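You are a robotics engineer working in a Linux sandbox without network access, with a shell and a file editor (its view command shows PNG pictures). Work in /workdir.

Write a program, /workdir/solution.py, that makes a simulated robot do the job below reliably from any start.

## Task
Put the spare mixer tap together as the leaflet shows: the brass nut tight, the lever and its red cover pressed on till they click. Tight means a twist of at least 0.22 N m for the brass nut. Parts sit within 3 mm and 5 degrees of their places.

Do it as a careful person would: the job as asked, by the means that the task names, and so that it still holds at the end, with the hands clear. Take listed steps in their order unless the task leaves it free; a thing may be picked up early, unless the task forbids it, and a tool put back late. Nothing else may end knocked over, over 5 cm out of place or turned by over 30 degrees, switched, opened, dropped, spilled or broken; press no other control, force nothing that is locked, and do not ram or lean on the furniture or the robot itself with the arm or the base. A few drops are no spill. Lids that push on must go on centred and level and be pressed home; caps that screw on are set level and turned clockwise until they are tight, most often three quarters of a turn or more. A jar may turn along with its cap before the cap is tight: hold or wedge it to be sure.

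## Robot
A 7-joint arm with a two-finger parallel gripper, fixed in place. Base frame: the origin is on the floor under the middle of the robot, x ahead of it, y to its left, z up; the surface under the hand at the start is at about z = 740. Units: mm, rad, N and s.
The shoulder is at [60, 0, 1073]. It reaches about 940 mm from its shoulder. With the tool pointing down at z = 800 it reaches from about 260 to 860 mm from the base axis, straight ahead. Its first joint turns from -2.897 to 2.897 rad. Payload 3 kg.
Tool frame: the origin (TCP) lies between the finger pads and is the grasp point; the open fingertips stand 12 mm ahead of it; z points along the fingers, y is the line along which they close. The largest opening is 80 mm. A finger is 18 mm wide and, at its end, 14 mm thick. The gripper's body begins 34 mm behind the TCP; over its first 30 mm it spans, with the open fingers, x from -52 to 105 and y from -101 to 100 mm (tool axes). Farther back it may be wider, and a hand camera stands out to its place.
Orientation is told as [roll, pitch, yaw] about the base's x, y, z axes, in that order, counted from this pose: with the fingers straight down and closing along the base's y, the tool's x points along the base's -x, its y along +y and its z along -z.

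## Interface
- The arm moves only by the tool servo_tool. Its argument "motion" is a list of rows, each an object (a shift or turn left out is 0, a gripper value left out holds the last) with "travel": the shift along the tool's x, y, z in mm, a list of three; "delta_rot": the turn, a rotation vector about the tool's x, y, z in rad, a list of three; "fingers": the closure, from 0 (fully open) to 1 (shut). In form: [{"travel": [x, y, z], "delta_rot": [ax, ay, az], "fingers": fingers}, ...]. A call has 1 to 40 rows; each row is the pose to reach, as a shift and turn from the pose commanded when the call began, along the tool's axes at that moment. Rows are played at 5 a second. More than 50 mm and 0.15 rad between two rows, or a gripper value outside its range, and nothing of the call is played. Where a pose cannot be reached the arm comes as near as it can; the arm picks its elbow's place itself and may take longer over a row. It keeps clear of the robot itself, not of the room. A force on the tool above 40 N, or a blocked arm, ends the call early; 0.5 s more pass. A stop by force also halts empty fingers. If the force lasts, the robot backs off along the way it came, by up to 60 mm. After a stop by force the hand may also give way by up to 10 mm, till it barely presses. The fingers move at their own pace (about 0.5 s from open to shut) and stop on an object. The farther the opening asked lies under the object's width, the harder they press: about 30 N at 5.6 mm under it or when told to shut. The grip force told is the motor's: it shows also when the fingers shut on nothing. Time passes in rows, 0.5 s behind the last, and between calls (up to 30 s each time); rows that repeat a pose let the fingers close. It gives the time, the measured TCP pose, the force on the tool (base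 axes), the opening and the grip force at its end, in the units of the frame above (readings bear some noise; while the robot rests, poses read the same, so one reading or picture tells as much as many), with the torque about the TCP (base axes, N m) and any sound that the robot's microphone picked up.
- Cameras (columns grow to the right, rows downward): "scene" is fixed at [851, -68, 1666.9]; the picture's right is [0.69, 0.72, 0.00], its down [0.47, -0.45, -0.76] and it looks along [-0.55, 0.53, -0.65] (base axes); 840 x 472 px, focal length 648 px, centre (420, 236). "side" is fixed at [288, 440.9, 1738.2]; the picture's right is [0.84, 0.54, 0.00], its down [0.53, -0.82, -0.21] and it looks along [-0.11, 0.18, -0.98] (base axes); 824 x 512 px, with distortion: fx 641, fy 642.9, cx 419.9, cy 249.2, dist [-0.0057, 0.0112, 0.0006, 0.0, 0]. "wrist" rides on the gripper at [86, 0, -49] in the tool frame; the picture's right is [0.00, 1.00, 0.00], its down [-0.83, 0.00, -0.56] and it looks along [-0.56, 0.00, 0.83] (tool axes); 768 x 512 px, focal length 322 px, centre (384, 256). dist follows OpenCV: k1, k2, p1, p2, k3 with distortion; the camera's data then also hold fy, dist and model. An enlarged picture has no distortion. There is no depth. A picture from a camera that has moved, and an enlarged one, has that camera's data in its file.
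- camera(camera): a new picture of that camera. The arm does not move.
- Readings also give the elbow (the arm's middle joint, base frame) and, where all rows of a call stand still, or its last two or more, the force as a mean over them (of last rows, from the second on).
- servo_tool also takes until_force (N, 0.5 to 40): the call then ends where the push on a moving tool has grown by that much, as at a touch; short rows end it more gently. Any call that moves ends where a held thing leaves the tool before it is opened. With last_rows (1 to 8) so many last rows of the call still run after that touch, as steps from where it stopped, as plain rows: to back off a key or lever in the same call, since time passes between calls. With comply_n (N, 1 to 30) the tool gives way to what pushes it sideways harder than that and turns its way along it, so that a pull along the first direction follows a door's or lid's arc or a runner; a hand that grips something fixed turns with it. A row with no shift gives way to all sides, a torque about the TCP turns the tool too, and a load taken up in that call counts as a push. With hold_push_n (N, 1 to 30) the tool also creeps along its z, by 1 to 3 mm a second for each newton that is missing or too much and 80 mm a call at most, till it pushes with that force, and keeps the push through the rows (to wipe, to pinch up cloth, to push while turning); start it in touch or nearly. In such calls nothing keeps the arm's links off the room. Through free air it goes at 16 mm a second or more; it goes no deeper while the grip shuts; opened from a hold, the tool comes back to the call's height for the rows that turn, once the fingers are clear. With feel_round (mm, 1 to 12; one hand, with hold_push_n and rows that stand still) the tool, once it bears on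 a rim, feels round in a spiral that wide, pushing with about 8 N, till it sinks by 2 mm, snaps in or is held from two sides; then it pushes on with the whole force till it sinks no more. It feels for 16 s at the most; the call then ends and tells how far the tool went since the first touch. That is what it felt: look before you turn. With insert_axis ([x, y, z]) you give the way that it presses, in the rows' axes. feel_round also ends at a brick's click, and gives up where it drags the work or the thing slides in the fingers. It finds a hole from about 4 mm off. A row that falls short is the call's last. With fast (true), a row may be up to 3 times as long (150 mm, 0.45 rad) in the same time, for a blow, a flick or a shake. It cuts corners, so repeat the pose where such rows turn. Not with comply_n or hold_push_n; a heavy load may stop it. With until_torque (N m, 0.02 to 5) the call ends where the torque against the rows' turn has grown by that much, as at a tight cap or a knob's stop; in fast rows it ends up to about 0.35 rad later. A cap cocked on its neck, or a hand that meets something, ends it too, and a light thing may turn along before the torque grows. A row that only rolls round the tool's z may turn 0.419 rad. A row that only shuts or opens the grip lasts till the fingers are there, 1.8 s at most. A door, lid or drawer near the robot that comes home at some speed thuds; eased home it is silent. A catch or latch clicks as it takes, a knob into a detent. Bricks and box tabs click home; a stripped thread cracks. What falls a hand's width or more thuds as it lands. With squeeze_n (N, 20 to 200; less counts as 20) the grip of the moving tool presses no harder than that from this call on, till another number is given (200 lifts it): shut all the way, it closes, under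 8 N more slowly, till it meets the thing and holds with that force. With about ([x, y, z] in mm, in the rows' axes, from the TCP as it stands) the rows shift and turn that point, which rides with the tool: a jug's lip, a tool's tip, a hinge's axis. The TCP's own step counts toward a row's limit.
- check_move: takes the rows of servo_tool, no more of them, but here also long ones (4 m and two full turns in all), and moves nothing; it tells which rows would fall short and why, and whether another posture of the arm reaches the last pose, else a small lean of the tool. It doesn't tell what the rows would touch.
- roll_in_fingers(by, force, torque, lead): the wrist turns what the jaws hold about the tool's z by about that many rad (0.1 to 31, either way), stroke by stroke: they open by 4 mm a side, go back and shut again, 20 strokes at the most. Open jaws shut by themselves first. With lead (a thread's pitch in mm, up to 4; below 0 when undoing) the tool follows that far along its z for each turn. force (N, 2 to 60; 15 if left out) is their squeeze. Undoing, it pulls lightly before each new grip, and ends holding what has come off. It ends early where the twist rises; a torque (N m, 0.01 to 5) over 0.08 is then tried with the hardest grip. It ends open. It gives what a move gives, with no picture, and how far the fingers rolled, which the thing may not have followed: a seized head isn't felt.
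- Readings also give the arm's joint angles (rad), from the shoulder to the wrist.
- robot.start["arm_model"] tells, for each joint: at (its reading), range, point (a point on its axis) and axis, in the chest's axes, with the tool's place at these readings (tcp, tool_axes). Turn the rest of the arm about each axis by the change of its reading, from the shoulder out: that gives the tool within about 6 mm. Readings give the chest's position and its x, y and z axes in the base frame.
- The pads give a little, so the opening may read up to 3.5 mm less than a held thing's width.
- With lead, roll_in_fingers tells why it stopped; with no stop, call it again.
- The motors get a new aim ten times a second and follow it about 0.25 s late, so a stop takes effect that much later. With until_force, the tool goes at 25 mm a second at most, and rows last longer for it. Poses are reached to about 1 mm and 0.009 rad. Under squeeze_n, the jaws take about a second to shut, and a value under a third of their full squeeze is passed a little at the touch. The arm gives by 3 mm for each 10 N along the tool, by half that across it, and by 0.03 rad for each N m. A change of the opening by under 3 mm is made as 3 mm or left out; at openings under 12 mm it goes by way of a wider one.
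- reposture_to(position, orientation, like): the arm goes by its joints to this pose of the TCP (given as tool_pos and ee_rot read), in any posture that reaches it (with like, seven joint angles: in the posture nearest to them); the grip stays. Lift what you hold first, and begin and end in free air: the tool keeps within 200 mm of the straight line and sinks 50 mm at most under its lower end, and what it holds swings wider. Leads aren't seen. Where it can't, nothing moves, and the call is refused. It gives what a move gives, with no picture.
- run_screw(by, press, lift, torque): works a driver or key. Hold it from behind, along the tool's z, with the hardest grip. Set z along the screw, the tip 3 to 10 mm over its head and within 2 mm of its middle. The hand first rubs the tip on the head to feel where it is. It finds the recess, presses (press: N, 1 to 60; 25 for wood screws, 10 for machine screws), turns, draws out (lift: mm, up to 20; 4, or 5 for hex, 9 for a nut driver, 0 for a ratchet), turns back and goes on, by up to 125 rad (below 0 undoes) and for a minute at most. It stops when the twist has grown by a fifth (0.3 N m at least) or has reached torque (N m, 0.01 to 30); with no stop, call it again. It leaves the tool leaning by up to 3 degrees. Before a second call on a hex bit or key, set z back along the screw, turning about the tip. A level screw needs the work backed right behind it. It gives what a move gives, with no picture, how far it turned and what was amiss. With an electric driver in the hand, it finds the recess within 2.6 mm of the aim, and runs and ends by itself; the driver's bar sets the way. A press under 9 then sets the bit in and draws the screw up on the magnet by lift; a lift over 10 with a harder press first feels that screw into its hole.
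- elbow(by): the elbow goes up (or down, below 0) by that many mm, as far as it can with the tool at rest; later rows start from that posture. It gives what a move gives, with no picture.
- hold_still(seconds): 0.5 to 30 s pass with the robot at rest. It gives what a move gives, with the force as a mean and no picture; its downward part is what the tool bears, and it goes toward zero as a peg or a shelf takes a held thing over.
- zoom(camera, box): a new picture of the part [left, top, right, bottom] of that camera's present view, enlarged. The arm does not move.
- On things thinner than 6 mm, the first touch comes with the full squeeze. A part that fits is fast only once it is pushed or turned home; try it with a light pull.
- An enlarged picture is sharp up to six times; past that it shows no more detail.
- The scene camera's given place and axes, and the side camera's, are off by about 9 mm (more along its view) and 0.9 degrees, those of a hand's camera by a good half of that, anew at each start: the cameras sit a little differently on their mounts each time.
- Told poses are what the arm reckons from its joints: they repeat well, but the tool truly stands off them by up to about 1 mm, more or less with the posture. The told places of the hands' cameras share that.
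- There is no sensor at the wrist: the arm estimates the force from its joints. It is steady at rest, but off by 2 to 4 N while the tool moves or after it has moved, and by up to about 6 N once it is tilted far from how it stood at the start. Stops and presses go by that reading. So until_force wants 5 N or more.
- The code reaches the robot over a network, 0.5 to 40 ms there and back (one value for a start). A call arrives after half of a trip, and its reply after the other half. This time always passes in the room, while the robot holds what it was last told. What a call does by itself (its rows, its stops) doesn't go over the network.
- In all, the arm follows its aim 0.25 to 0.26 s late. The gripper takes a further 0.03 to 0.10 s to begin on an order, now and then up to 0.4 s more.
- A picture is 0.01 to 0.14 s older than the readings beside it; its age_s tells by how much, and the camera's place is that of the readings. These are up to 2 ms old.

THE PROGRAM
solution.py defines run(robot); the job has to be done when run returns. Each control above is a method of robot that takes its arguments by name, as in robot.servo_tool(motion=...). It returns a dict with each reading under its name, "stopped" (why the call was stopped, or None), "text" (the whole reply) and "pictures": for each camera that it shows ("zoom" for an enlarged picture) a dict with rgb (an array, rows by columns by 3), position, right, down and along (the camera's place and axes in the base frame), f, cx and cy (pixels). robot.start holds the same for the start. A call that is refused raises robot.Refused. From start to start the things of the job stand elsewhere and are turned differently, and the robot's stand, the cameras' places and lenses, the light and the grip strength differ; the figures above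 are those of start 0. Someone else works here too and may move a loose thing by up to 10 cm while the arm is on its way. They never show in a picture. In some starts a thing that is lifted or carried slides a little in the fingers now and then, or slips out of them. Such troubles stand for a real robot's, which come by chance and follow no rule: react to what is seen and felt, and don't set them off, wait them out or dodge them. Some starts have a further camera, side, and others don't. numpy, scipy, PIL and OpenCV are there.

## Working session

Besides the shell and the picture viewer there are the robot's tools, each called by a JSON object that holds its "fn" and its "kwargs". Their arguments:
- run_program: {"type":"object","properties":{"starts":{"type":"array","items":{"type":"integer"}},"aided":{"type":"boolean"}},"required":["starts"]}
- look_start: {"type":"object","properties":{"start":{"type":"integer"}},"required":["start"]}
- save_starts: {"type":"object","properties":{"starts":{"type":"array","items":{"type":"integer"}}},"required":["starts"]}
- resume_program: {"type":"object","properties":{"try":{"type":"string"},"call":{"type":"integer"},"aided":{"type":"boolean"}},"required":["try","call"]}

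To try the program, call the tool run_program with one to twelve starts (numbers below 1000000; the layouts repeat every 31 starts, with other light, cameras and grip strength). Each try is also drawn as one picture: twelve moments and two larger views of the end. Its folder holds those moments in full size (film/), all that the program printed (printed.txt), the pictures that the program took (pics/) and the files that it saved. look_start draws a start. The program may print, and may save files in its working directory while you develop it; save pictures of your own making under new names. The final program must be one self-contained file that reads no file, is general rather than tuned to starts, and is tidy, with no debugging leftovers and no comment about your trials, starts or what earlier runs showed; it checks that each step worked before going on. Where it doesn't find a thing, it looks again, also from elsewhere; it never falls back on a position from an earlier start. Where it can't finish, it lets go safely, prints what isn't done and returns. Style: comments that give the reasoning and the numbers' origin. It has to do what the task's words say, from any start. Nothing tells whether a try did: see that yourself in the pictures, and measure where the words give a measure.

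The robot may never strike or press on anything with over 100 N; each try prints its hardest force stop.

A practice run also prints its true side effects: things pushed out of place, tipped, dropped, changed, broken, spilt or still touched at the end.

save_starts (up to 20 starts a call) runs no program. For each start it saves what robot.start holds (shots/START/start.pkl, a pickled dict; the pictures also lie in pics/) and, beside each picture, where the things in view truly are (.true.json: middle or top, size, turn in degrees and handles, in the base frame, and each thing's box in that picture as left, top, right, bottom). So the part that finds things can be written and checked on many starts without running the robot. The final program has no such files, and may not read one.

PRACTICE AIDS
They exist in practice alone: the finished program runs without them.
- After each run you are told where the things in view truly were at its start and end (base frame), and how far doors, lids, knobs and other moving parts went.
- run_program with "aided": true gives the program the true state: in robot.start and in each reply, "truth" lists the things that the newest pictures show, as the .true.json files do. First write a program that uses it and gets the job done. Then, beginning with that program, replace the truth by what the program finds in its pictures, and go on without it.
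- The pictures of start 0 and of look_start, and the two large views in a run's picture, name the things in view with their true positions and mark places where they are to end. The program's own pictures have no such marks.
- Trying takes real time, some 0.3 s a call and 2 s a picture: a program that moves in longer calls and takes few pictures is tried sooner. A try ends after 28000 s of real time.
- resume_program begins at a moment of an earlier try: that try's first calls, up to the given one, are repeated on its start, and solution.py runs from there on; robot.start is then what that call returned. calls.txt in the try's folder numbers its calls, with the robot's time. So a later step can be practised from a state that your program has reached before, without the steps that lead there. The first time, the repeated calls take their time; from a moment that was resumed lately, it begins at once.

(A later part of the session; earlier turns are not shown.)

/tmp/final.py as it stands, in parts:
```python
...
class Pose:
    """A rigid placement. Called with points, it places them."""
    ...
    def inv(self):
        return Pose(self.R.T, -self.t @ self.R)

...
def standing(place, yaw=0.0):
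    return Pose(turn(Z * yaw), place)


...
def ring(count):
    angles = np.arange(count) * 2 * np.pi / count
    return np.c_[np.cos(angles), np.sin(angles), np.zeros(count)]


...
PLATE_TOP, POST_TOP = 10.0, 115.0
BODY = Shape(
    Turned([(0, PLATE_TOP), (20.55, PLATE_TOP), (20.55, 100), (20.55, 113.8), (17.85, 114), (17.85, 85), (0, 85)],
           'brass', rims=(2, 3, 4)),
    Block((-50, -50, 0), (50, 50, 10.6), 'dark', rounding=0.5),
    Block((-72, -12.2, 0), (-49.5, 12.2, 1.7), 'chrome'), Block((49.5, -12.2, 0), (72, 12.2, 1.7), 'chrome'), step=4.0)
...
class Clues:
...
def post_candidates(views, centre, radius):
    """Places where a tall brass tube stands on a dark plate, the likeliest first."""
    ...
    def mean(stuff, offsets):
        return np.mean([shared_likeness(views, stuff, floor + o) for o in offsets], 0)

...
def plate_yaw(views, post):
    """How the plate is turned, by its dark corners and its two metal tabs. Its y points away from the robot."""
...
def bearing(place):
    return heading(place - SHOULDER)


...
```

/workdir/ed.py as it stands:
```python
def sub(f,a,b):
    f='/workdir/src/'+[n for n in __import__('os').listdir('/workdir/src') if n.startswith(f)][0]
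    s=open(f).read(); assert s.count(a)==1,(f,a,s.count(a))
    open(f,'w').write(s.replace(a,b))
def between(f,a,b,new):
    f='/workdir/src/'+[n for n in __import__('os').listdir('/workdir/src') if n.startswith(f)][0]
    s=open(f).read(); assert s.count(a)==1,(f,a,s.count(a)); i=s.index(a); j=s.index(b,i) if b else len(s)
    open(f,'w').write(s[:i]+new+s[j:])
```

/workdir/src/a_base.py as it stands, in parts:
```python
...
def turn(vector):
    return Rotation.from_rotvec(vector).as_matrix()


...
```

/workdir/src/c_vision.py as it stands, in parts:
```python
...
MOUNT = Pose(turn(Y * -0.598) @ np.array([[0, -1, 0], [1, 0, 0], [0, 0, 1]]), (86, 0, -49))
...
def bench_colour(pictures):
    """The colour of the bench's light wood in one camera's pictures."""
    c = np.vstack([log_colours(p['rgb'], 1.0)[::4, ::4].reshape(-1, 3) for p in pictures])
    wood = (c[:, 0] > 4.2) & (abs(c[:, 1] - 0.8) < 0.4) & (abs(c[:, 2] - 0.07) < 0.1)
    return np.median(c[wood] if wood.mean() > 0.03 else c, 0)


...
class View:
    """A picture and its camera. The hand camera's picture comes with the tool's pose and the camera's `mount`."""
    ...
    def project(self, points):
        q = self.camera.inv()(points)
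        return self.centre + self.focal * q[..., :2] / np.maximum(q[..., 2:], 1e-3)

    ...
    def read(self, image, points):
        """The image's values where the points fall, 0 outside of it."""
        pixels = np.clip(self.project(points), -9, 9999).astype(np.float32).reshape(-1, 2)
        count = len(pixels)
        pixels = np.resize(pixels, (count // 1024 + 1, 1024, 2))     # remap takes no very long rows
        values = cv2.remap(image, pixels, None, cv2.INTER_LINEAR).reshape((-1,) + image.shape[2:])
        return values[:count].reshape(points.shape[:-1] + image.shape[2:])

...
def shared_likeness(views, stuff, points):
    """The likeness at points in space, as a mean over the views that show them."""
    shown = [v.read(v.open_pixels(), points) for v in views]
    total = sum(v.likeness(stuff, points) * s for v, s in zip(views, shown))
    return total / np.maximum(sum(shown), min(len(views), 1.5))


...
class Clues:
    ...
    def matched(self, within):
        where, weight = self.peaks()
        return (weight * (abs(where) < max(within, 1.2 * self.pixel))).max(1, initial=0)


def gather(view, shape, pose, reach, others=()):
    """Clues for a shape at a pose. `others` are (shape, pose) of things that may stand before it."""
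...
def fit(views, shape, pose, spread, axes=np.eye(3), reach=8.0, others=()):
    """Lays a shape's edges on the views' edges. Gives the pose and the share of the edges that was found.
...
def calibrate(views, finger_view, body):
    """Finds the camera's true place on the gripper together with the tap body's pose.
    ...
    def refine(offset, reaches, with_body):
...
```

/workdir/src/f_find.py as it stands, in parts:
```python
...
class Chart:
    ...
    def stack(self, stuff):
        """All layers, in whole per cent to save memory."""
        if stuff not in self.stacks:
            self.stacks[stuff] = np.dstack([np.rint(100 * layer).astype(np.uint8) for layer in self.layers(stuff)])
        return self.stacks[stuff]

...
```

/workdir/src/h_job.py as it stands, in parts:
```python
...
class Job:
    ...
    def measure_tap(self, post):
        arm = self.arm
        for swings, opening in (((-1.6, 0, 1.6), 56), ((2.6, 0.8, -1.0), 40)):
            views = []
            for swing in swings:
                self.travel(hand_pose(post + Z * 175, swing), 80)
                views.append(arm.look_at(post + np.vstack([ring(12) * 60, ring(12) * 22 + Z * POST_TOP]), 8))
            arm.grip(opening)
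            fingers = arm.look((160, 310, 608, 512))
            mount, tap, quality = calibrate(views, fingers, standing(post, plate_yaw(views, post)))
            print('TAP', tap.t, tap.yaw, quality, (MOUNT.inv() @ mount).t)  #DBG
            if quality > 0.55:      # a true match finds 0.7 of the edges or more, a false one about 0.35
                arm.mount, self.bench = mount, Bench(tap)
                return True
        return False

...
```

View /tmp/a.png

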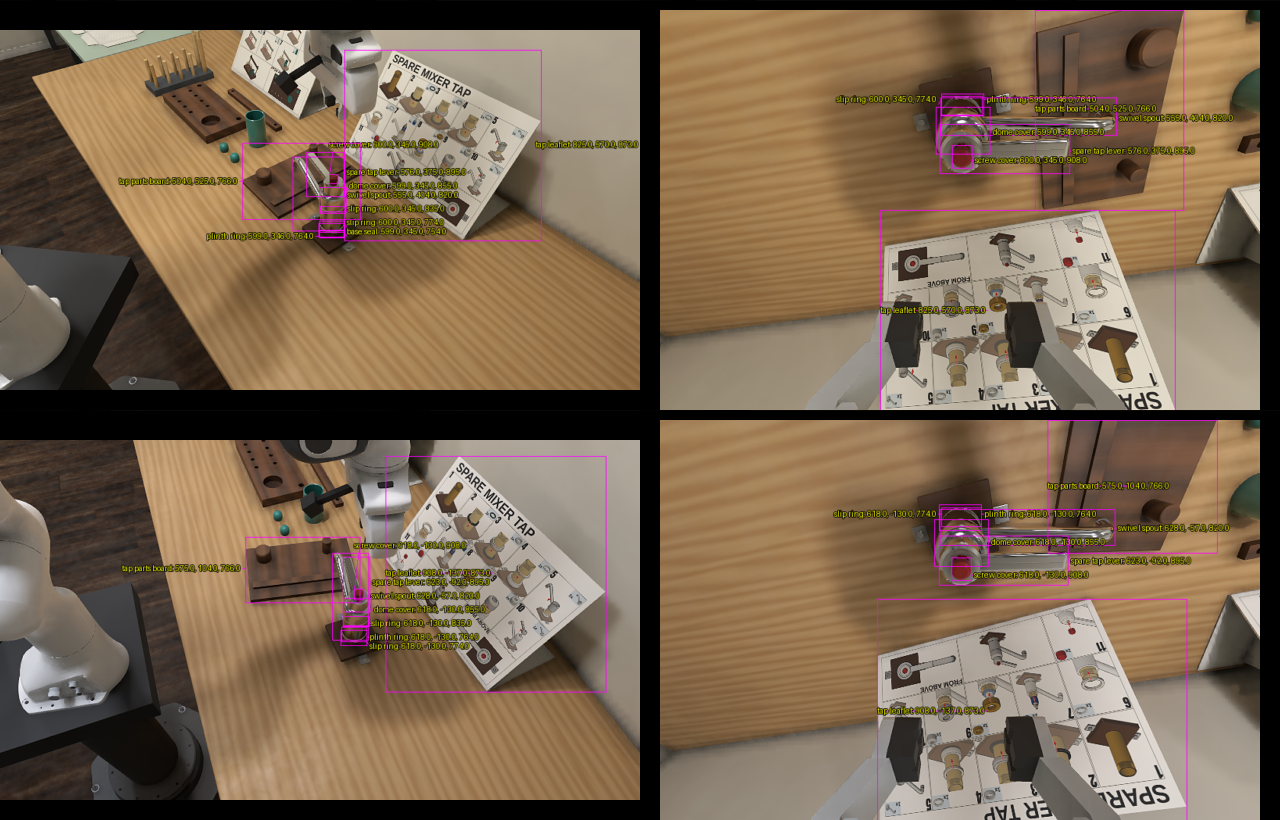

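View /workdir/runs/050_start277/film.png

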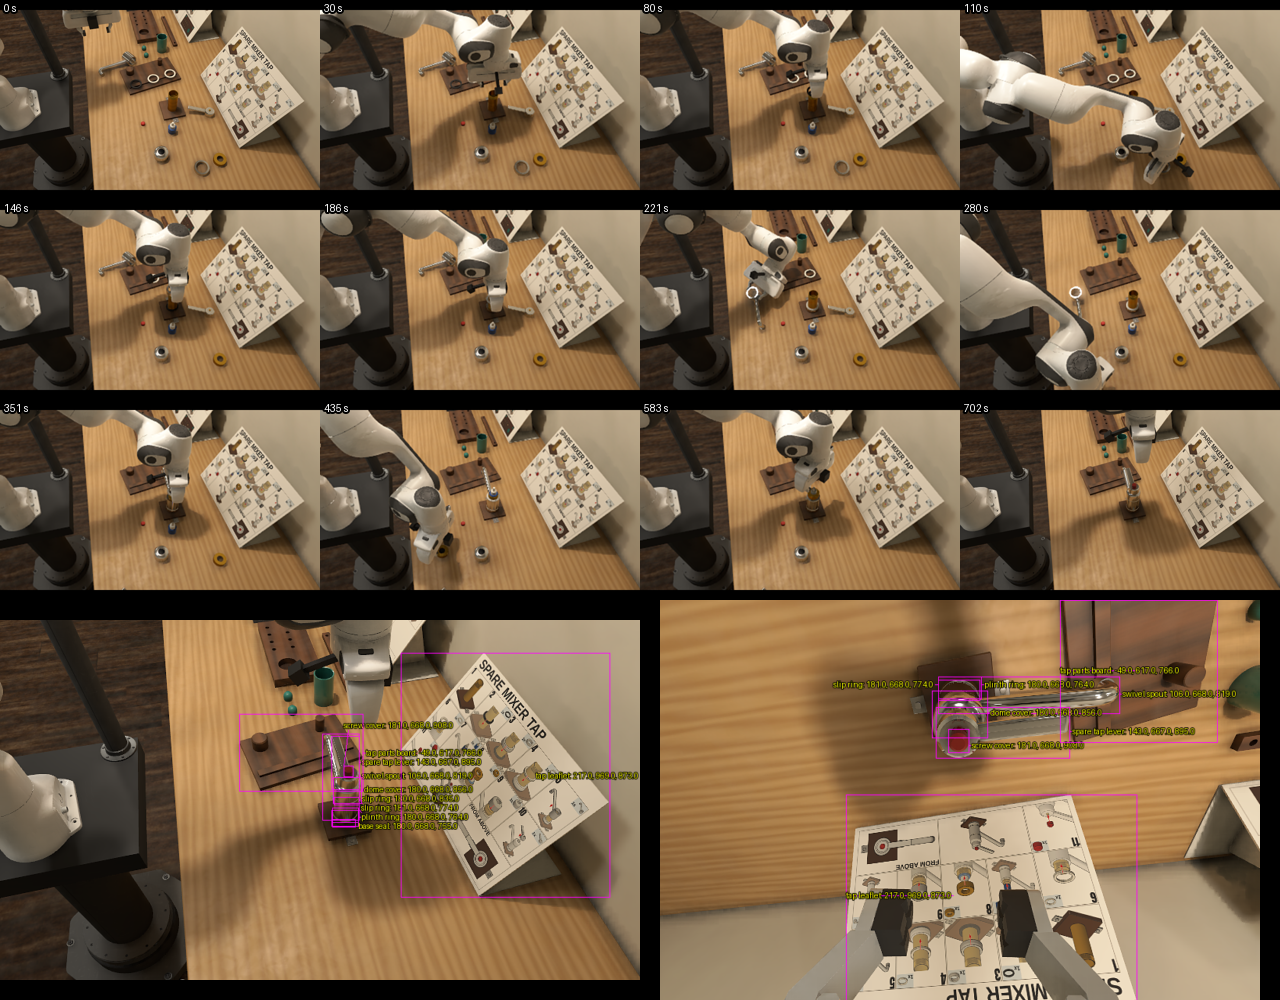

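```bash
cd /workdir && for d in runs/0[234]*; do s=${d##*start}; grep -m1 "^TAP" $d/printed.txt | python -c "
import sys,re,math
l=sys.stdin.read()
if l:
    n=re.findall(r'-?\d+\.?\d*(?:e-?\d+)?',l); y=math.degrees(float(n[3])); off=(y+22.5)%45-22.5
    if abs(off)>1.0 or $s%31 in (3,30): print('$d',$s%31,n[:3],round(y,1),round(off,1),n[4][:4],n[5:])
"; done; sed -n '/^def plate_yaw/,/^class\|^def [a-oq-z]/p' src/*.py | head -40; sed -n '/^def calibrate/,/^def [a-bd-z]/p' src/c_vision.py src/d_find0.py; cat src/d_find0.py
```

```text
runs/022_start34 3 ['618.57', '-130.31', '740.21'] -89.8 0.2 0.76 ['2.94', '-5.33', '6.6']
runs/023_start65 3 ['617.1', '-128.6', '739.92'] -90.4 -0.4 0.80 ['-5.64', '6.17', '-0.56']
runs/024_start96 3 ['617.34', '-129.52', '740.17'] -89.9 0.1 0.83 ['0.93', '-2.22', '2.84']
runs/027_start127 3 ['618.52', '-130.88', '739.99'] -89.9 0.1 0.81 ['-4.12', '6.09', '-0.8']
runs/031_start158 3 ['617.91', '-129.67', '739.29'] -90.0 -0.0 0.81 ['-6.36', '1.13', '2.17']
runs/039_start61 30 ['599.45', '345.03', '740.28'] -45.1 -0.1 0.78 ['1.6', '-0.88', '-0.1']
runs/040_start251 3 ['618.24', '-129.56', '740.45'] -90.1 -0.1 0.82 ['-3.33', '-1.66', '-2.77']
def plate_yaw(views, post):
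    """How the plate is turned, by its dark corners and its two metal tabs. Its y points away from the robot."""
    yaws = bearing(post) + np.linspace(-np.pi, 0, 61)
    corners = list(itertools.product((-43, 43), (-43, 43), [PLATE_TOP]))
    tabs = list(itertools.product((-66, -58, 58, 66), (-7, 7), [2]))
    score = sum(shared_likeness(views, stuff, np.stack([standing(post, y)(points) for y in yaws])).mean(1)
                for stuff, points in (('dark', corners), ('chrome', tabs)))
    return yaws[np.argmax(gaussian_filter1d(score, 1.5))]


# --------------------------------------------------------------------------------------------------- arm

SHOULDER = np.array([60.0, 0.0, 1073.0])
MAST = np.array([-164.0, 170.0, 0.0])       # the camera mast on the robot's own stand, measured with the hand camera
LEFTMOST = 2.06                             # the bearing at which the forearm comes up against the mast


def bearing(place):
def calibrate(views, finger_view, body):
    """Finds the camera's true place on the gripper together with the tap body's pose.

    The fingers pin the camera down where parts will be held; the body, seen from all sides, fixes its tilt.
    The task puts the camera's error at some 5 mm (more along its view) and 0.009 rad.
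    """
    points, along = finger_edges(finger_view.opening).edges(None, None, 0.4)
    points, along = finger_view.tool(points), along @ finger_view.tool.R.T
    spread = np.array([6, 6, 9, 0.008, 0.008, 0.008, 10, 10, 1.5, 0.1])

    def refine(offset, reaches, with_body):
        for reach in reaches:
            mount = MOUNT @ Pose(turn(offset[3:6]), offset[:3])
            pose = body.twisted(np.r_[offset[6:9], 0, 0, offset[9]])
            for view in views + [finger_view]:
                view.camera = view.tool @ mount
            clues = [Clues(finger_view, points, along, reach)] + [gather(v, BODY, pose, reach) for v in with_body]
            effect = [np.c_[c.by_camera(), c.by_thing(pose.t)[:, [0, 1, 2, 5]] * (k > 0)] for k, c in enumerate(clues)]
            offset = offset + best_twist(np.vstack(effect), clues, spread, offset, reach)
        found = [c.matched(0.5).mean() for c in clues]
        return min(found[0], np.mean(found)), offset, mount, pose

    shifts = itertools.product((-11, -4, 4, 11), (-11, -4, 4, 11), (-11, 0, 11))
    offset = max((refine(np.r_[s, np.zeros(7)], (8, 5, 3, 1.5, 1.2), []) for s in shifts), key=lambda r: r[0])[1]
    refine(offset, [1.2], [])       # leaves the views' cameras at the best of these
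    body = fit(views, BODY, body, [8, 8, 1, 0, 0, 0.1], reach=14)[0]
    quality, _, mount, body = refine(offset, (2, 1.5, 1.2, 1.2, 1.2), views)
    return mount, body, quality


def post_candidates(views, centre, radius):

def post_candidates(views, centre, radius):
    """Places where a tall brass tube stands on a dark plate, the likeliest first."""
    ticks = np.arange(-radius, radius + 1, 6.0)
    floor = np.stack(np.meshgrid(centre[0] + ticks, centre[1] + ticks, [TABLE], indexing='ij'), -1)[:, :, 0]

    def mean(stuff, offsets):
        return np.mean([shared_likeness(views, stuff, floor + o) for o in offsets], 0)

    tube = mean('brass', [h * Z + o for h in (20, 45, 70, 95, 110) for o in ring(3) * 10])
    score = tube * (0.5 + mean('dark', ring(12) * 38 + PLATE_TOP * Z)) - mean('brass', ring(12) * 60 + 60 * Z)
    score[np.linalg.norm(floor[..., :2], axis=-1) > 900] = 0          # beyond the arm: the leaflet's drawings
    peaks = (score == maximum_filter(score, 15)) & (score > 0.35)
    return list(floor[peaks][np.argsort(-score[peaks])])


def plate_yaw(views, post):
    """How the plate is turned, by its dark corners and its two metal tabs. Its y points away from the robot."""
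    yaws = bearing(post) + np.linspace(-np.pi, 0, 61)
    corners = list(itertools.product((-43, 43), (-43, 43), [PLATE_TOP]))
    tabs = list(itertools.product((-66, -58, 58, 66), (-7, 7), [2]))
    score = sum(shared_likeness(views, stuff, np.stack([standing(post, y)(points) for y in yaws])).mean(1)
                for stuff, points in (('dark', corners), ('chrome', tabs)))
    return yaws[np.argmax(gaussian_filter1d(score, 1.5))]
```

```bash
cd /workdir && sed -n 114,300p src/c_vision.py; ls runs/050_start278/pics | head -30; cat runs/050_start278/pics/$(ls runs/050_start278/pics | grep json | sed -n 10p)
```

```text
SCATTER = norm.ppf(qmc.Halton(6, seed=0).random(3000) * 0.998 + 0.001)


class Clues:
    """The edges that one view shows near a model's edges.

    For each model point, `across` is the direction that crosses its edge in the picture, and `strength`
    tells how sharp a step in colour lies at each of the `offsets` (mm) along that direction.
    """

    def __init__(self, view, points, along, reach):
        self.view, self.points = view, points
        self.across = unit(np.cross(points - view.camera.t, along))
        self.offsets = np.linspace(-reach, reach, 81)
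        pixel = np.linalg.norm(points.mean(0) - view.camera.t) / view.focal if len(points) else 1.0
        self.pixel = pixel
        if not len(points):
            self.strength = np.zeros((0, 81))
            return
        line = points[:, None] + self.across[:, None] * self.offsets[:, None]
        # Three parallel scans, so that grain and edges that run another way count for little.
        scans = [view.read(view.colours, line + (along * k * max(pixel, 0.35))[:, None]) for k in (-2, 0, 2)]
        colours = np.mean(scans, 0) * [1.0, 1.5, 2.0]               # shadows change brightness but not hue
        step = self.offsets[1] - self.offsets[0]
        blur = max(0.8 * step, 0.7 * pixel, 0.1)
        slope = np.linalg.norm(gaussian_filter1d(colours, blur / step, axis=1, order=1, mode='nearest'), axis=2)
        jump = slope * 2.5 * np.hypot(blur, pixel) / step
        inside = view.read(np.ones(view.rgb.shape[:2], np.float32), line) > 0.99
        self.strength = jump * (maximum_filter(~inside, (1, 9)) == 0)

    def peaks(self, count=4):
        """Offsets and weights of the sharpest steps at each point."""
        s = self.strength
        before, at, after = s[:, :-2], s[:, 1:-1], s[:, 2:]
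        height = np.where((at > before) & (at >= after), at, 0)
        where = self.offsets[1:-1] + (self.offsets[1] - self.offsets[0]) * np.clip(
            0.5 * (after - before) / np.maximum(2 * at - before - after, 1e-6), -0.5, 0.5)
        best = np.argsort(-height, 1)[:, :count]
        height = np.take_along_axis(height, best, 1)
        return np.take_along_axis(where, best, 1), height ** 2 / (height ** 2 + 0.2 ** 2)

    def by_thing(self, origin):
        """How a twist of the thing about `origin` moves each point across its edge."""
        return np.c_[self.across, np.cross(self.points - origin, self.across)]

    def by_camera(self):
        """The same for a twist of the camera in its own axes."""
        R = self.view.camera.R
        return -self.by_thing(self.view.camera.t) @ np.kron(np.eye(2), R)

    def matched(self, within):
        where, weight = self.peaks()
        return (weight * (abs(where) < max(within, 1.2 * self.pixel))).max(1, initial=0)


def gather(view, shape, pose, reach, others=()):
    """Clues for a shape at a pose. `others` are (shape, pose) of things that may stand before it."""
    points, along = shape.edges(pose.inv()(view.camera.t), Z @ pose.R, np.clip(shape.size.max() / 40, 0.8, 2.5))
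    points, along = pose(points), along @ pose.R.T
    seen = view.shows(points)
    for other, place in others:
        seen &= ~other.hides(place.inv()(points), place.inv()(view.camera.t))
    return Clues(view, points[seen], along[seen], reach)


def best_twist(effect, clues, spread, offset, reach):
    """The change of the unknowns that lays the most model points on edges.

    `effect` tells how each unknown moves each point, `spread` is each unknown's expected size and `offset`
    how far it has moved already. Many scattered changes are scored; the best are polished by least squares.
    """
    where, weight = (np.vstack(v) for v in zip(*[c.peaks() for c in clues]))
    if len(where) < 12:
        return np.zeros(len(spread))
    effect, offset = effect * spread, offset / spread
    grid = np.linspace(-reach, reach, 61)
    table = (weight[..., None] * np.exp(-0.5 * ((where[..., None] - grid) / (reach / 7)) ** 2)).max(1)
    table[:, [0, -1]] = 0
    # The probes spread as the unknowns do, but no wider than the scans reach.
    narrowing = np.eye(len(spread)) + effect.T @ effect / len(effect) / (0.3 * reach) ** 2
    probes = np.zeros((len(SCATTER), len(spread)))
    probes[1:, :6] = SCATTER[1:] * np.linspace(0.3, 1.2, len(SCATTER) - 1)[:, None]
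    probes = probes @ np.linalg.inv(np.linalg.cholesky(narrowing))
    sample = np.arange(0, len(effect), max(1, len(effect) // 300))
    cells = np.clip(np.rint((probes @ effect[sample].T / reach + 1) * 30).astype(int), 0, 60)
    probes = probes[np.r_[0, np.argsort(-table[sample, cells].sum(1))[:10]]]
    pixel = max(c.pixel for c in clues)
    stiffness = 1 / len(effect) ** 0.5       # points along one edge share their errors
    for width in np.maximum(reach * np.array([0.25, 0.2, 0.15, 0.12, 0.1, 0.08, 0.06]), max(0.7 * pixel, 0.12)):
        miss = where - (probes @ effect.T)[..., None]
        pull = weight * np.exp(-0.5 * (miss / width) ** 2)
        score = pull.max(2).sum(1) * stiffness - 0.1 * ((probes + offset) ** 2).sum(1)
        pull = pull / (pull.sum(2, keepdims=True) + 0.3) * stiffness / width ** 2
        normal = np.einsum('tn,ni,nj->tij', pull.sum(2), effect, effect, optimize=True) + np.eye(len(spread))
        probes = probes + np.linalg.solve(normal, ((pull * miss).sum(2) @ effect - probes - offset)[..., None])[..., 0]
    return probes[np.argmax(score)] * spread


def fit(views, shape, pose, spread, axes=np.eye(3), reach=8.0, others=()):
    """Lays a shape's edges on the views' edges. Gives the pose and the share of the edges that was found.

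    `spread` is how far the given pose may be off: three shifts and three turns along `axes`. With several
    views each may be off sideways by 0.002 rad, as the arm's own error differs from posture to posture.
    """
    to_world = np.kron(np.eye(2), axes)
    loose = 2 * len(views) if len(views) > 1 else 0
    spread = np.r_[np.maximum(spread, [0.01] * 3 + [1e-4] * 3), [0.002] * loose]
    offset = np.zeros(len(spread))
    cameras = [v.camera for v in views]
    floor = max(1.0, 4 * max(np.linalg.norm(pose.t - v.camera.t) / v.focal for v in views))
    for reach in np.maximum(reach * np.array([1, 0.7, 0.4, 0.2, 0.1]), floor):
        clues = [gather(v, shape, pose, reach, others) for v in views]
        effect = [np.c_[c.by_thing(pose.t) @ to_world, np.zeros((len(c.points), loose))] for c in clues]
        for k in range(loose // 2):
            effect[k][:, 6 + 2 * k:8 + 2 * k] = clues[k].by_camera()[:, 3:5]
        change = best_twist(np.vstack(effect), clues, spread, offset, reach)
        offset += change
        pose = pose.twisted(to_world @ change[:6])
        for k in range(loose // 2):
            views[k].camera = cameras[k] @ Pose(turn(np.r_[offset[6 + 2 * k:8 + 2 * k], 0]))
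    found = np.concatenate([gather(v, shape, pose, floor, others).matched(0.45) for v in views])
    for view, camera in zip(views, cameras):
        view.camera = camera
    return pose, float(found.sum() / max(len(found), 30))


def colour_match(views, shape, pose, others=()):
    """The share of the shape's surface that has the right colour in the views; None if too little shows."""
    likes = []
    for view in views:
        eye = pose.inv()(view.camera.t)
        to_eye = unit(eye - shape.points)
        facing = (shape.normals * to_eye).sum(1)
        mirrored_up = (2 * facing[:, None] * shape.normals - to_eye) @ (Z @ pose.R)
        # Chrome looks grey only where it mirrors the room, not the bench.
        index = np.flatnonzero((facing > 0.25) & ((shape.stuff != 'chrome') | (mirrored_up > 0.15)))
        index = index[::max(1, len(index) // 250)]
        points = pose(shape.points[index])
        seen = view.shows(points) & ~shape.hides(shape.points[index], eye)
        for other, place in others:
            seen &= ~other.hides(place.inv()(points), place.inv()(view.camera.t))
        if seen.sum() >= max(6, 0.25 * len(index)):
            likes.append(np.concatenate([view.likeness(s, points[seen & (shape.stuff[index] == s)])
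                                         for s in set(shape.stuff[index][seen])]).mean())
    return float(np.mean(likes)) if likes else None


def plain_match(edges, colours, least=0.55):
    """Whether a fit from close by is a true one.

    A part that is there matches 0.65 to 0.9 of its edges, or about 0.5 where it is dark or mirrors its
    surroundings; then its colour has to agree. The rims of other parts match up to 0.56.
    """
    return edges > 0.63 or (edges > 0.4 and (colours or 0) > least)


def calibrate(views, finger_view, body):
    """Finds the camera's true place on the gripper together with the tap body's pose.

    The fingers pin the camera down where parts will be held; the body, seen from all sides, fixes its tilt.
    The task puts the camera's error at some 5 mm (more along its view) and 0.009 rad.
    """
    points, along = finger_edges(finger_view.opening).edges(None, None, 0.4)
    points, along = finger_view.tool(points), along @ finger_view.tool.R.T
    spread = np.array([6, 6, 9, 0.008, 0.008, 0.008, 10, 10, 1.5, 0.1])

    def refine(offset, reaches, with_body):
        for reach in reaches:
            mount = MOUNT @ Pose(turn(offset[3:6]), offset[:3])
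            pose = body.twisted(np.r_[offset[6:9], 0, 0, offset[9]])
            for view in views + [finger_view]:
                view.camera = view.tool @ mount
            clues = [Clues(finger_view, points, along, reach)] + [gather(v, BODY, pose, reach) for v in with_body]
            effect = [np.c_[c.by_camera(), c.by_thing(pose.t)[:, [0, 1, 2, 5]] * (k > 0)] for k, c in enumerate(clues)]
            offset = offset + best_twist(np.vstack(effect), clues, spread, offset, reach)
        found = [c.matched(0.5).mean() for c in clues]
        return min(found[0], np.mean(found)), offset, mount, pose

    shifts = itertools.product((-11, -4, 4, 11), (-11, -4, 4, 11), (-11, 0, 11))
    offset = max((refine(np.r_[s, np.zeros(7)], (8, 5, 3, 1.5, 1.2), []) for s in shifts), key=lambda r: r[0])[1]
    refine(offset, [1.2], [])       # leaves the views' cameras at the best of these
    body = fit(views, BODY, body, [8, 8, 1, 0, 0, 0.1], reach=14)[0]
    quality, _, mount, body = refine(offset, (2, 1.5, 1.2, 1.2, 1.2), views)
    return mount, body, quality

000_scene.json
000_scene.png
000_side.json
000_side.png
000_wrist.json
000_wrist.png
002_zoom.json
002_zoom.png
005_zoom.json
005_zoom.png
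007_zoom.json
007_zoom.png
010_zoom.json
010_zoom.png
013_zoom.json
013_zoom.png
016_zoom.json
016_zoom.png
019_zoom.json
019_zoom.png
022_zoom.json
022_zoom.png
026_zoom.json
026_zoom.png
028_zoom.json
028_zoom.png
031_zoom.json
031_zoom.png
042_zoom.json
042_zoom.png
{"position": [562.4, 435.3, 964.7], "right": [0.8499, 0.527, -0.0028], "down": [0.4366, -0.7013, 0.5636], "along": [0.295, -0.4802, -0.826], "f": 640.5, "cx": 386.0, "cy": 362.4, "age_s": 0.049}
```

```bash
cd /workdir && export OMP_NUM_THREADS=1 && cat > t94.py <<'E'
import pickle,time,glob,json,sys,os,io,contextlib
for _f in sorted(glob.glob('/workdir/src/[a-k]_*.py')): exec(compile(open(_f).read(),_f,'exec'))
np.set_printoptions(suppress=True, precision=2, linewidth=200)
def load(run):
    out=[]
    for j in sorted(glob.glob(f'runs/{run}/pics/*_zoom.json')):
        p=json.load(open(j)); p['rgb']=cv2.imread(j[:-4]+'png')[...,::-1].copy()
        R=np.c_[p['right'],p['down'],p['along']]; u,_,v=np.linalg.svd(R)
        p['tool']=Pose(u@v,p['position'])@MOUNT.inv(); p['name']=j[-13:-10]; out.append(p)
    return out
if __name__=='__main__':
  for run,xy in (('050_start278',(600,345)),('050_start282',(618,-130))):
    P=load(run); bench=bench_colour(P[:6])
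    views=[View(p,bench,MOUNT) for p in P[:6]]
    post=post_candidates(views,np.r_[xy,0],100)[0]
    views=[View(p,bench,MOUNT) for p in P[6:9]]; fingers=View(P[9],bench,MOUNT,56)
    y=plate_yaw(views,post); print(run,post,P[7]['tool'].t,np.degrees(y))
    mount,tap,q=calibrate(views,fingers,standing(post,y)); print(tap.t,np.degrees(tap.yaw),q,(MOUNT.inv()@mount).t)
    ims=[]
    for v in views:
        im=v.rgb.copy()
        c=gather(v,BODY,tap,1)
        for px in v.project(c.points).astype(int): cv2.circle(im,px.tolist(),1,(0,255,0),-1)
        ims.append(cv2.resize(im,(600,400)))
    cv2.imwrite(f'/tmp/{run}.png',np.hstack(ims)[...,::-1])
  cv2.imwrite('/tmp/a.png',np.vstack([cv2.imread(f'/tmp/050_start{s}.png') for s in (278,282)]))
E
python t94.py
```

```text
050_start278 [602. 359. 740.] [607.13 360.82 914.98] -47.48103710896577
[598.74 344.78 740.23] -45.103690094225826 0.7816636511936443 [-1.63 -2.43 -3.2 ]
050_start282 [ 638. -128.  740.] [ 638.85 -129.27  915.37] -111.48681740555658
[ 642.06 -129.71  739.96] -109.68437216241595 0.4096640824268611 [-1.53 -6.12 -4.54]
```

View /tmp/a.png

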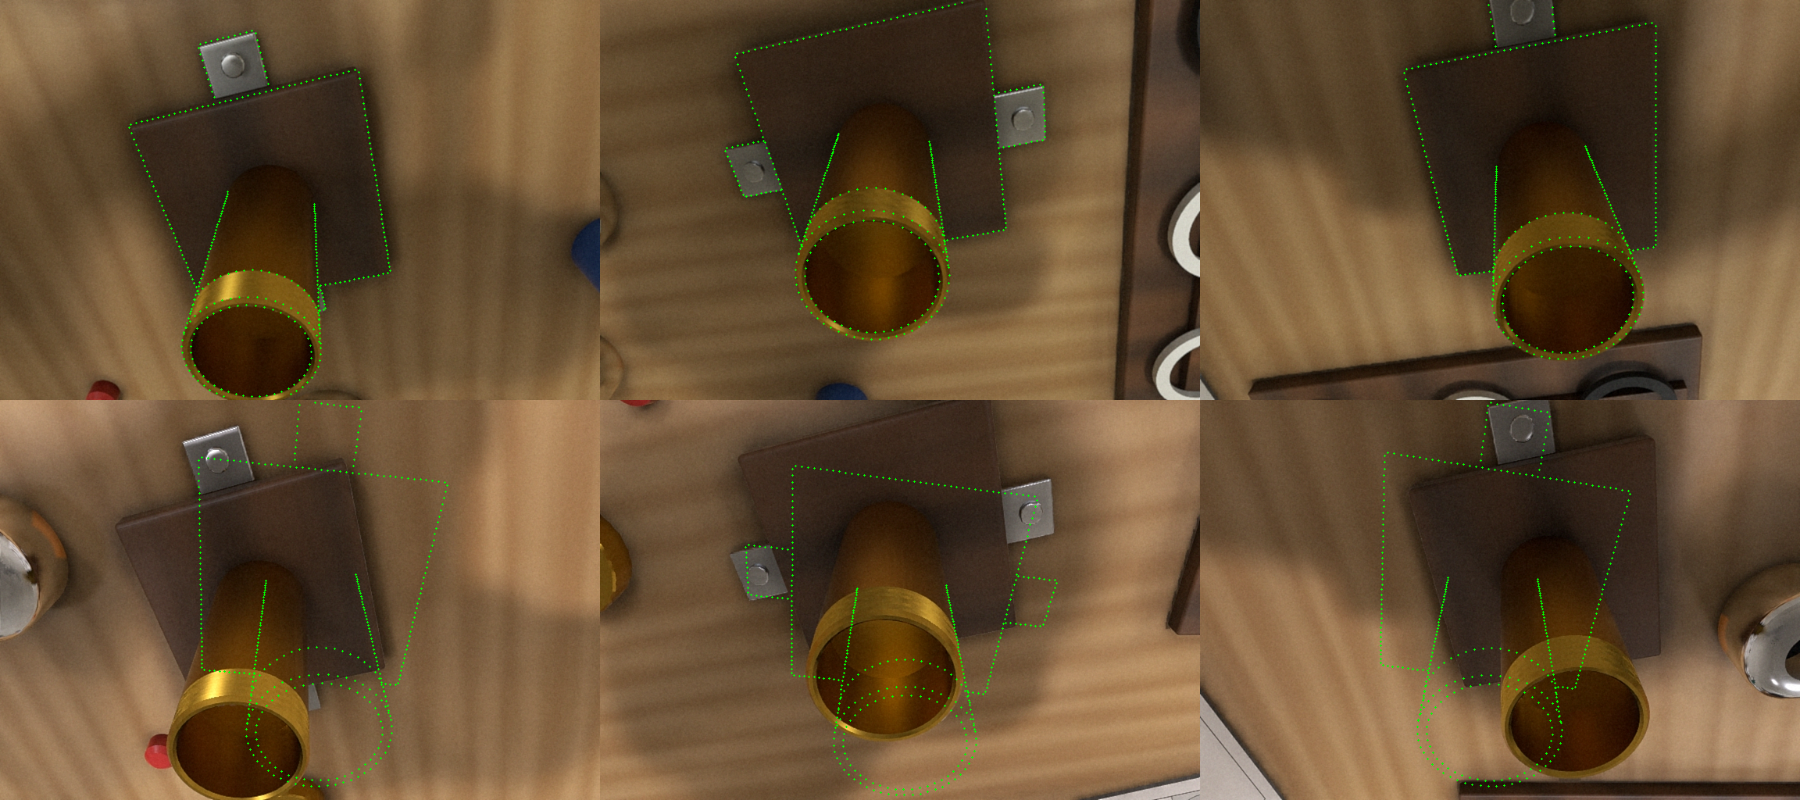

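```bash
cd /workdir && export OMP_NUM_THREADS=1 && cat > t95.py <<'E'
exec(open('t94.py').read().split("if __name__")[0])
for run,xy in (('050_start278',(600,345)),('050_start282',(618,-130))):
    P=load(run); bench=bench_colour(P[:6])
    print([(p['name'],p['tool'].t.round()) for p in P[6:16]])
    post=np.r_[np.mean([p['tool'].t[:2] for p in P[6:9]],0),740]
    for d in ((0,0),(0.7,0),(0,-0.7)):
      views=[View(p,bench,MOUNT) for p in P[6:9]]; fingers=View(P[9],bench,MOUNT,56)
      po=post+np.r_[d,0]
      y=plate_yaw(views,po); t=time.time()
      mount,tap,q=calibrate(views,fingers,standing(po,y)); print(run,po,np.degrees(y),'->',tap.t,np.degrees(tap.yaw),q,(MOUNT.inv()@mount).t,time.time()-t)
E
python t95.py
```

```text
[('019', array([608., 362., 916.])), ('022', array([607., 361., 915.])), ('026', array([607., 362., 915.])), ('028', array([607., 362., 915.])), ('031', array([454., 446., 833.])), ('042', array([586., 366., 884.])), ('054', array([586., 365., 927.])), ('057', array([598., 345., 943.])), ('059', array([599., 345., 944.])), ('068', array([599., 344., 916.]))]
050_start278 [607.1  361.68 740.  ] -62.53174417804224 -> [598.74 344.79 740.33] -52.359015336850796 0.6478595384156521 [-1.62 -2.66 -3.15] 5.105101108551025
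050_start278 [607.8  361.68 740.  ] -62.56543874989149 -> [598.76 344.8  740.38] -50.074915783385265 0.6583444661600084 [-1.6  -2.75 -3.11] 4.538618087768555
050_start278 [607.1  360.98 740.  ] -62.582787871768005 -> [598.74 344.79 740.33] -48.92042221494355 0.6674680267569835 [-1.55 -2.62 -3.13] 4.50354790687561
[('019', array([ 638., -129.,  915.])), ('022', array([ 639., -129.,  915.])), ('024', array([ 638., -129.,  915.])), ('027', array([ 638., -129.,  915.])), ('030', array([456.,  75., 834.])), ('040', array([ 622., -107.,  884.])), ('048', array([ 623., -108.,  927.])), ('051', array([ 660., -357.,  815.])), ('060', array([ 617., -131.,  884.])), ('068', array([ 618., -130.,  887.]))]
050_start282 [ 638.2  -129.05  740.  ] -108.5817608332137 -> [ 617.87 -130.02  740.42] -99.62859389997752 0.6551930772234249 [-1.35 -5.52 -4.87] 4.2615275382995605
050_start282 [ 638.9  -129.05  740.  ] -108.56703073435789 -> [ 641.58 -129.5   739.77] -112.23349472131088 0.41345074346306326 [-1.7  -5.86 -4.71] 4.263229608535767
050_start282 [ 638.2  -129.75  740.  ] -78.64781726439607 -> [ 642.13 -130.3   739.86] -89.72486866327841 0.4586389004014322 [-1.2  -5.2  -5.16] 4.38080358505249
```

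```bash
cd /workdir && export OMP_NUM_THREADS=1 && grep -n "gaussian_filter\|^from\|^import" src/a_base.py && python - <<'E'
import sys; sys.path.insert(0,'/workdir')
from ed import *
s=open('src/d_find0.py').read()
i=s.index('def plate_yaw')
s=s[:i]+'''def plate_pose(views, post):
    """The body's pose near a first guess of the post, which may be 20 off. Its y points away from the robot.

    The plate's turn shows only round its true place, so both are sought together.
    """
    ticks, yaws = np.arange(-30, 31, 3.0), bearing(post) + np.linspace(-np.pi, 0, 61)
    spots = post + np.stack(np.meshgrid(ticks, ticks, [0], indexing='ij'), -1)
    corners = list(itertools.product((-44, 44), (-44, 44), [PLATE_TOP]))
    tabs = list(itertools.product((-67, -57, 57, 67), (-8, 8), [2]))
    score = 0
    for stuff, points in (('dark', corners), ('chrome', tabs), ('brass', ring(8) * 18 + Z * POST_TOP)):
        turned = np.stack([np.array(points) @ turn(Z * yaw).T for yaw in yaws])
        score = score + shared_likeness(views, stuff, spots[..., None, :] + turned).mean(-1)
    row, column, k = np.unravel_index(np.argmax(gaussian_filter(score, 1.2)), score.shape)
    return standing(spots[row, column, 0], yaws[k])
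'''
open('src/d_find0.py','w').write(s)
sub('a','gaussian_filter1d','gaussian_filter, gaussian_filter1d')
sub('c','def calibrate(views, finger_view, body):','def calibrate(views, finger_view, post):')
sub('c',"""    spread = np.array([6, 6, 9, 0.008, 0.008, 0.008, 10, 10, 1.5, 0.1])
""","""    spread, body = np.array([6, 6, 9, 0.008, 0.008, 0.008, 10, 10, 1.5, 0.1]), standing(post, 0)
""")
sub('c',"""    body = fit(views, BODY, body, [8, 8, 1, 0, 0, 0.1], reach=14)[0]
    quality, _, mount, body = refine(offset, (2, 1.5, 1.2, 1.2, 1.2), views)
    return mount, body, quality
""","""    body = fit(views, BODY, plate_pose(views, post), [5, 5, 1, 0, 0, 0.08], reach=10)[0]
    quality, _, mount, body = refine(offset, (2, 1.5, 1.2, 1.2, 1.2), views)
    # The post matches however the body is turned, so the plate's edges have to match by themselves too.
    plate = [c.matched(0.8)[c.points[:, 2] < body.t[2] + 11] for c in (gather(v, BODY, body, 2) for v in views)]
    calibrate.both = quality, np.concatenate(plate).mean()  #DBG
    return mount, body, min(quality, np.concatenate(plate).mean())
""")
sub('h',"calibrate(views, fingers, standing(post, plate_yaw(views, post)))","calibrate(views, fingers, post)")
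E
cat > t96.py <<'E'
exec(open('t94.py').read().split("if __name__")[0])
rng=np.random.default_rng(1); pp=plate_pose
def off(y): return round((np.degrees(y)+22.5)%45-22.5,1)
for d in sys.argv[1:]:
    run=d.split('/')[-1]
    try:
        js=sorted(glob.glob(f'runs/{run}/pics/*_zoom.json'))[:12]
        g=glob.glob; glob.glob=lambda p:js; P=load(run); glob.glob=g
        k=next(i for i in range(3,len(P)-3) if all(abs(p['tool'].t[2]-915)<4 for p in P[i:i+4]))
    except Exception as e: glob.glob=g; print(run,'skip'); continue
    bench=bench_colour(P[:k]); post=np.r_[np.mean([p['tool'].t[:2] for p in P[k:k+3]],0),740]
    views=[View(p,bench,MOUNT) for p in P[k:k+3]]; fingers=View(P[k+3],bench,MOUNT,56)
    t=time.time(); mount,tap,q=calibrate(views,fingers,post); t=time.time()-t
    first=pp(views,post)
    wrong=[np.concatenate([c.matched(0.8)[c.points[:,2]<751] for c in (gather(v,BODY,tap@Pose(turn(Z*a)),2) for v in views)]).mean() for a in (0.035,-0.07)]
    print(run,'guess off %.0f'%np.linalg.norm(post-tap.t),'first',round(np.linalg.norm(first.t-tap.t)),off(first.yaw),'end',tap.t,off(tap.yaw),np.round(calibrate.both,2),'wrong',np.round(wrong,2),'%.0fs'%t,flush=True)
E
(timeout 170 python t96.py runs/050_start278 runs/050_start282 runs/050_start27[5679] runs/050_start28[0134] runs/043* > /tmp/r1.txt 2>&1 &); timeout 170 python t96.py runs/044* runs/040* runs/039* > /tmp/r2.txt 2>&1; cat /tmp/r1.txt /tmp/r2.txt
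```

```text
6:import copy
7:import functools
8:import heapq
9:import itertools
10:from collections import namedtuple
12:import cv2
13:import numpy as np
14:from scipy.ndimage import gaussian_filter1d, maximum_filter
15:from scipy.spatial import cKDTree
16:from scipy.spatial.transform import Rotation
17:from scipy.stats import norm, qmc
050_start278 guess off 19 first 1 0.5 end [598.74 344.78 740.23] -0.1 [0.78 0.66] wrong [0.45 0.34] 5s
050_start282 guess off 20 first 2 -0.6 end [ 617.86 -130.09  740.24] 0.2 [0.82 0.73] wrong [0.47 0.34] 5s
050_start275 guess off 8 first 2 -2.6 end [564.36 380.79 740.03] 0.3 [0.82 0.7 ] wrong [0.45 0.31] 5s
050_start276 guess off 10 first 2 -0.8 end [280.46 617.03 739.95] 0.1 [0.82 0.69] wrong [0.48 0.32] 4s
050_start277 guess off 4 first 1 -1.0 end [180.9  667.14 740.54] -0.2 [0.82 0.71] wrong [0.46 0.28] 5s
050_start279 guess off 7 first 2 -0.3 end [229.5  617.46 740.03] 0.1 [0.79 0.64] wrong [0.44 0.31] 4s
050_start280 guess off 8 first 2 -2.6 end [180.21 617.24 740.39] -0.3 [0.83 0.68] wrong [0.44 0.28] 4s
050_start281 guess off 3 first 3 -1.2 end [180.7  666.36 739.58] -0.0 [0.82 0.68] wrong [0.45 0.28] 4s
050_start283 guess off 9 first 2 -0.9 end [666.94  21.08 739.85] 0.1 [0.84 0.75] wrong [0.52 0.32] 5s
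050_start284 guess off 1 first 2 -3.3 end [229.29 618.07 739.93] -0.1 [0.82 0.69] wrong [0.44 0.27] 4s
043_start255 guess off 5 first 2 -0.5 end [457.01 486.58 739.78] -0.4 [0.83 0.71] wrong [0.5  0.31] 4s
043_start256 guess off 8 first 3 -0.4 end [178.89 668.69 739.97] 0.4 [0.82 0.68] wrong [0.43 0.28] 5s
043_start257 guess off 4 first 2 -0.8 end [231.76 617.59 740.31] -0.1 [0.8  0.64] wrong [0.4  0.25] 4s
043_start258 guess off 8 first 1 0.3 end [280.05 668.73 740.13] 0.0 [0.79 0.66] wrong [0.44 0.27] 5s
043_start259 guess off 7 first 1 -0.9 end [527.74 416.42 739.41] -0.1 [0.83 0.73] wrong [0.46 0.31] 5s
043_start260 guess off 19 first 3 -0.8 end [179.83 617.81 740.53] 0.4 [0.82 0.67] wrong [0.45 0.29] 5s
043_start261 guess off 6 first 1 -0.5 end [457.7  485.84 739.2 ] 0.0 [0.83 0.69] wrong [0.51 0.31] 5s
043_start262 guess off 11 first 1 -0.1 end [618.94 -29.74 740.09] -0.2 [0.83 0.71] wrong [0.47 0.32] 5s
043_start263 guess off 5 first 1 -2.1 end [564.94 379.73 739.31] -0.2 [0.82 0.68] wrong [0.45 0.32] 5s
043_start264 guess off 5 first 2 0.7 end [529.94 486.7  740.25] 0.2 [0.79 0.61] wrong [0.44 0.27] 5s
044_start265 guess off 9 first 1 1.1 end [ 617.4  -280.05  740.18] -0.0 [0.82 0.71] wrong [0.5  0.35] 5s
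044_start266 guess off 6 first 2 -2.2 end [565.42 380.65 740.7 ] 0.3 [0.81 0.68] wrong [0.3  0.23] 5s
044_start267 guess off 8 first 2 -2.0 end [181.04 617.6  739.67] -0.0 [0.8  0.64] wrong [0.4  0.26] 4s
044_start268 guess off 3 first 1 -0.2 end [528.18 416.72 740.08] -0.1 [0.81 0.64] wrong [0.43 0.29] 5s
044_start269 guess off 7 first 2 -1.4 end [563.24 380.55 740.26] 0.1 [0.75 0.58] wrong [0.38 0.25] 4s
044_start270 guess off 7 first 2 -1.2 end [ 617.07 -131.9   739.91] 0.0 [0.8  0.64] wrong [0.41 0.25] 4s
044_start271 guess off 7 first 2 0.3 end [530.11 485.64 738.9 ] 0.1 [0.83 0.73] wrong [0.5  0.33] 4s
044_start272 guess off 8 first 2 2.0 end [458.41 485.77 740.17] -0.0 [0.82 0.72] wrong [0.51 0.31] 4s
044_start273 skip
044_start274 guess off 13 first 2 -0.2 end [180.22 667.25 740.37] 0.3 [0.83 0.71] wrong [0.46 0.29] 5s
040_start248 guess off 14 first 2 -0.2 end [230.83 617.03 740.24] 0.0 [0.8  0.64] wrong [0.43 0.29] 4s
040_start249 guess off 4 first 1 -2.1 end [180.8  616.88 739.81] -0.1 [0.82 0.68] wrong [0.45 0.28] 4s
040_start250 guess off 7 first 0 -1.0 end [179.76 667.15 740.08] -0.0 [0.83 0.72] wrong [0.47 0.28] 4s
040_start251 guess off 9 first 1 -1.1 end [ 618.51 -128.77  740.24] -0.1 [0.83 0.7 ] wrong [0.47 0.32] 4s
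040_start252 guess off 11 first 2 0.9 end [668.78  20.22 740.46] -0.1 [0.83 0.69] wrong [0.51 0.33] 5s
040_start253 guess off 9 first 1 -2.7 end [229.42 617.24 740.01] 0.2 [0.81 0.68] wrong [0.49 0.32] 5s
040_start254 guess off 5 first 1 0.0 end [230.1  617.31 740.15] 0.3 [0.78 0.64] wrong [0.43 0.32] 5s
040_start52 guess off 5 first 1 -2.1 end [563.87 379.47 739.95] -0.1 [0.83 0.7 ] wrong [0.44 0.32] 6s
040_start58 guess off 5 first 4 -2.4 end [564.26 379.69 740.05] 0.1 [0.82 0.68] wrong [0.43 0.33] 5s
040_start59 guess off 7 first 1 1.0 end [278.53 618.67 740.77] 0.3 [0.77 0.6 ] wrong [0.38 0.27] 5s
039_start52 guess off 5 first 2 -2.1 end [563.88 379.25 740.09] -0.1 [0.83 0.72] wrong [0.45 0.32] 5s
039_start53 guess off 6 first 3 -1.1 end [ 617.26 -129.21  740.08] -0.0 [0.82 0.67] wrong [0.44 0.28] 4s
039_start54 guess off 7 first 2 1.5 end [528.69 487.06 739.67] 0.1 [0.8  0.65] wrong [0.44 0.29] 5s
039_start55 guess off 14 first 1 1.4 end [459.08 485.88 740.  ] 0.0 [0.82 0.69] wrong [0.49 0.3 ] 5s
039_start56 guess off 5 first 2 -1.8 end [229.28 668.23 740.42] -0.2 [0.82 0.68] wrong [0.46 0.31] 5s
039_start57 guess off 17 first 2 -2.8 end [179.97 668.07 739.81] -0.3 [0.79 0.63] wrong [0.42 0.26] 5s
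039_start58 guess off 4 first 2 -2.4 end [564.31 379.78 740.02] 0.1 [0.8  0.69] wrong [0.45 0.34] 4s
039_start59 guess off 10 first 1 1.3 end [278.38 618.57 740.33] 0.3 [0.7  0.58] wrong [0.39 0.27] 4s
039_start60 guess off 8 first 2 -0.7 end [180.51 666.82 740.02] -0.0 [0.81 0.66] wrong [0.49 0.33] 5s
039_start61 guess off 5 first 3 -0.5 end [599.78 344.01 739.76] -0.2 [0.79 0.63] wrong [0.41 0.26] 5s
```

```bash
cd /workdir && python - <<'E'
import sys; sys.path.insert(0,'/workdir')
from ed import *
sub('c',"""    # The post matches however the body is turned, so the plate's edges have to match by themselves too.
    plate = [c.matched(0.8)[c.points[:, 2] < body.t[2] + 11] for c in (gather(v, BODY, body, 2) for v in views)]
    calibrate.both = quality, np.concatenate(plate).mean()  #DBG
    return mount, body, min(quality, np.concatenate(plate).mean())
""","""    # A true match finds 0.7 of the edges or more, a false one about 0.35. But the post matches however the body is
    # turned, so the plate is judged by itself too: about 0.65 of its edges match, and 0.3 if it is 0.07 rad off.
    plate = [c.matched(0.8)[c.points[:, 2] < body.t[2] + 11] for c in (gather(v, BODY, body, 2) for v in views)]
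    calibrate.both = quality, np.concatenate(plate).mean()  #DBG
    return mount, body, quality > 0.55 and np.concatenate(plate).mean() > 0.45
""")
sub('c','''"""Finds the camera's true place on the gripper together with the tap body's pose.
''','''"""Gives the camera's true place on the gripper, the tap body's pose, and whether both are sure.
''')
sub('h',"mount, tap, quality = calibrate(views, fingers, post)","mount, tap, sure = calibrate(views, fingers, post)")
sub('h',"print('TAP', tap.t, tap.yaw, quality,","print('TAP', tap.t, tap.yaw, calibrate.both,")
sub('h',"            if quality > 0.55:      # a true match finds 0.7 of the edges or more, a false one about 0.35\n","            if sure:\n")
E
python mkfinal.py && cp solution.py bak/final_d.py && cp -r src bak/src_p; cat > solution.py <<'E'
def run(robot):
    print(robot.start['text'])
    robot.camera(camera='wrist'); robot.camera(camera='scene')
E
```

```text
arg unused eye edges 232
arg unused up edges 232
2155 lines
```

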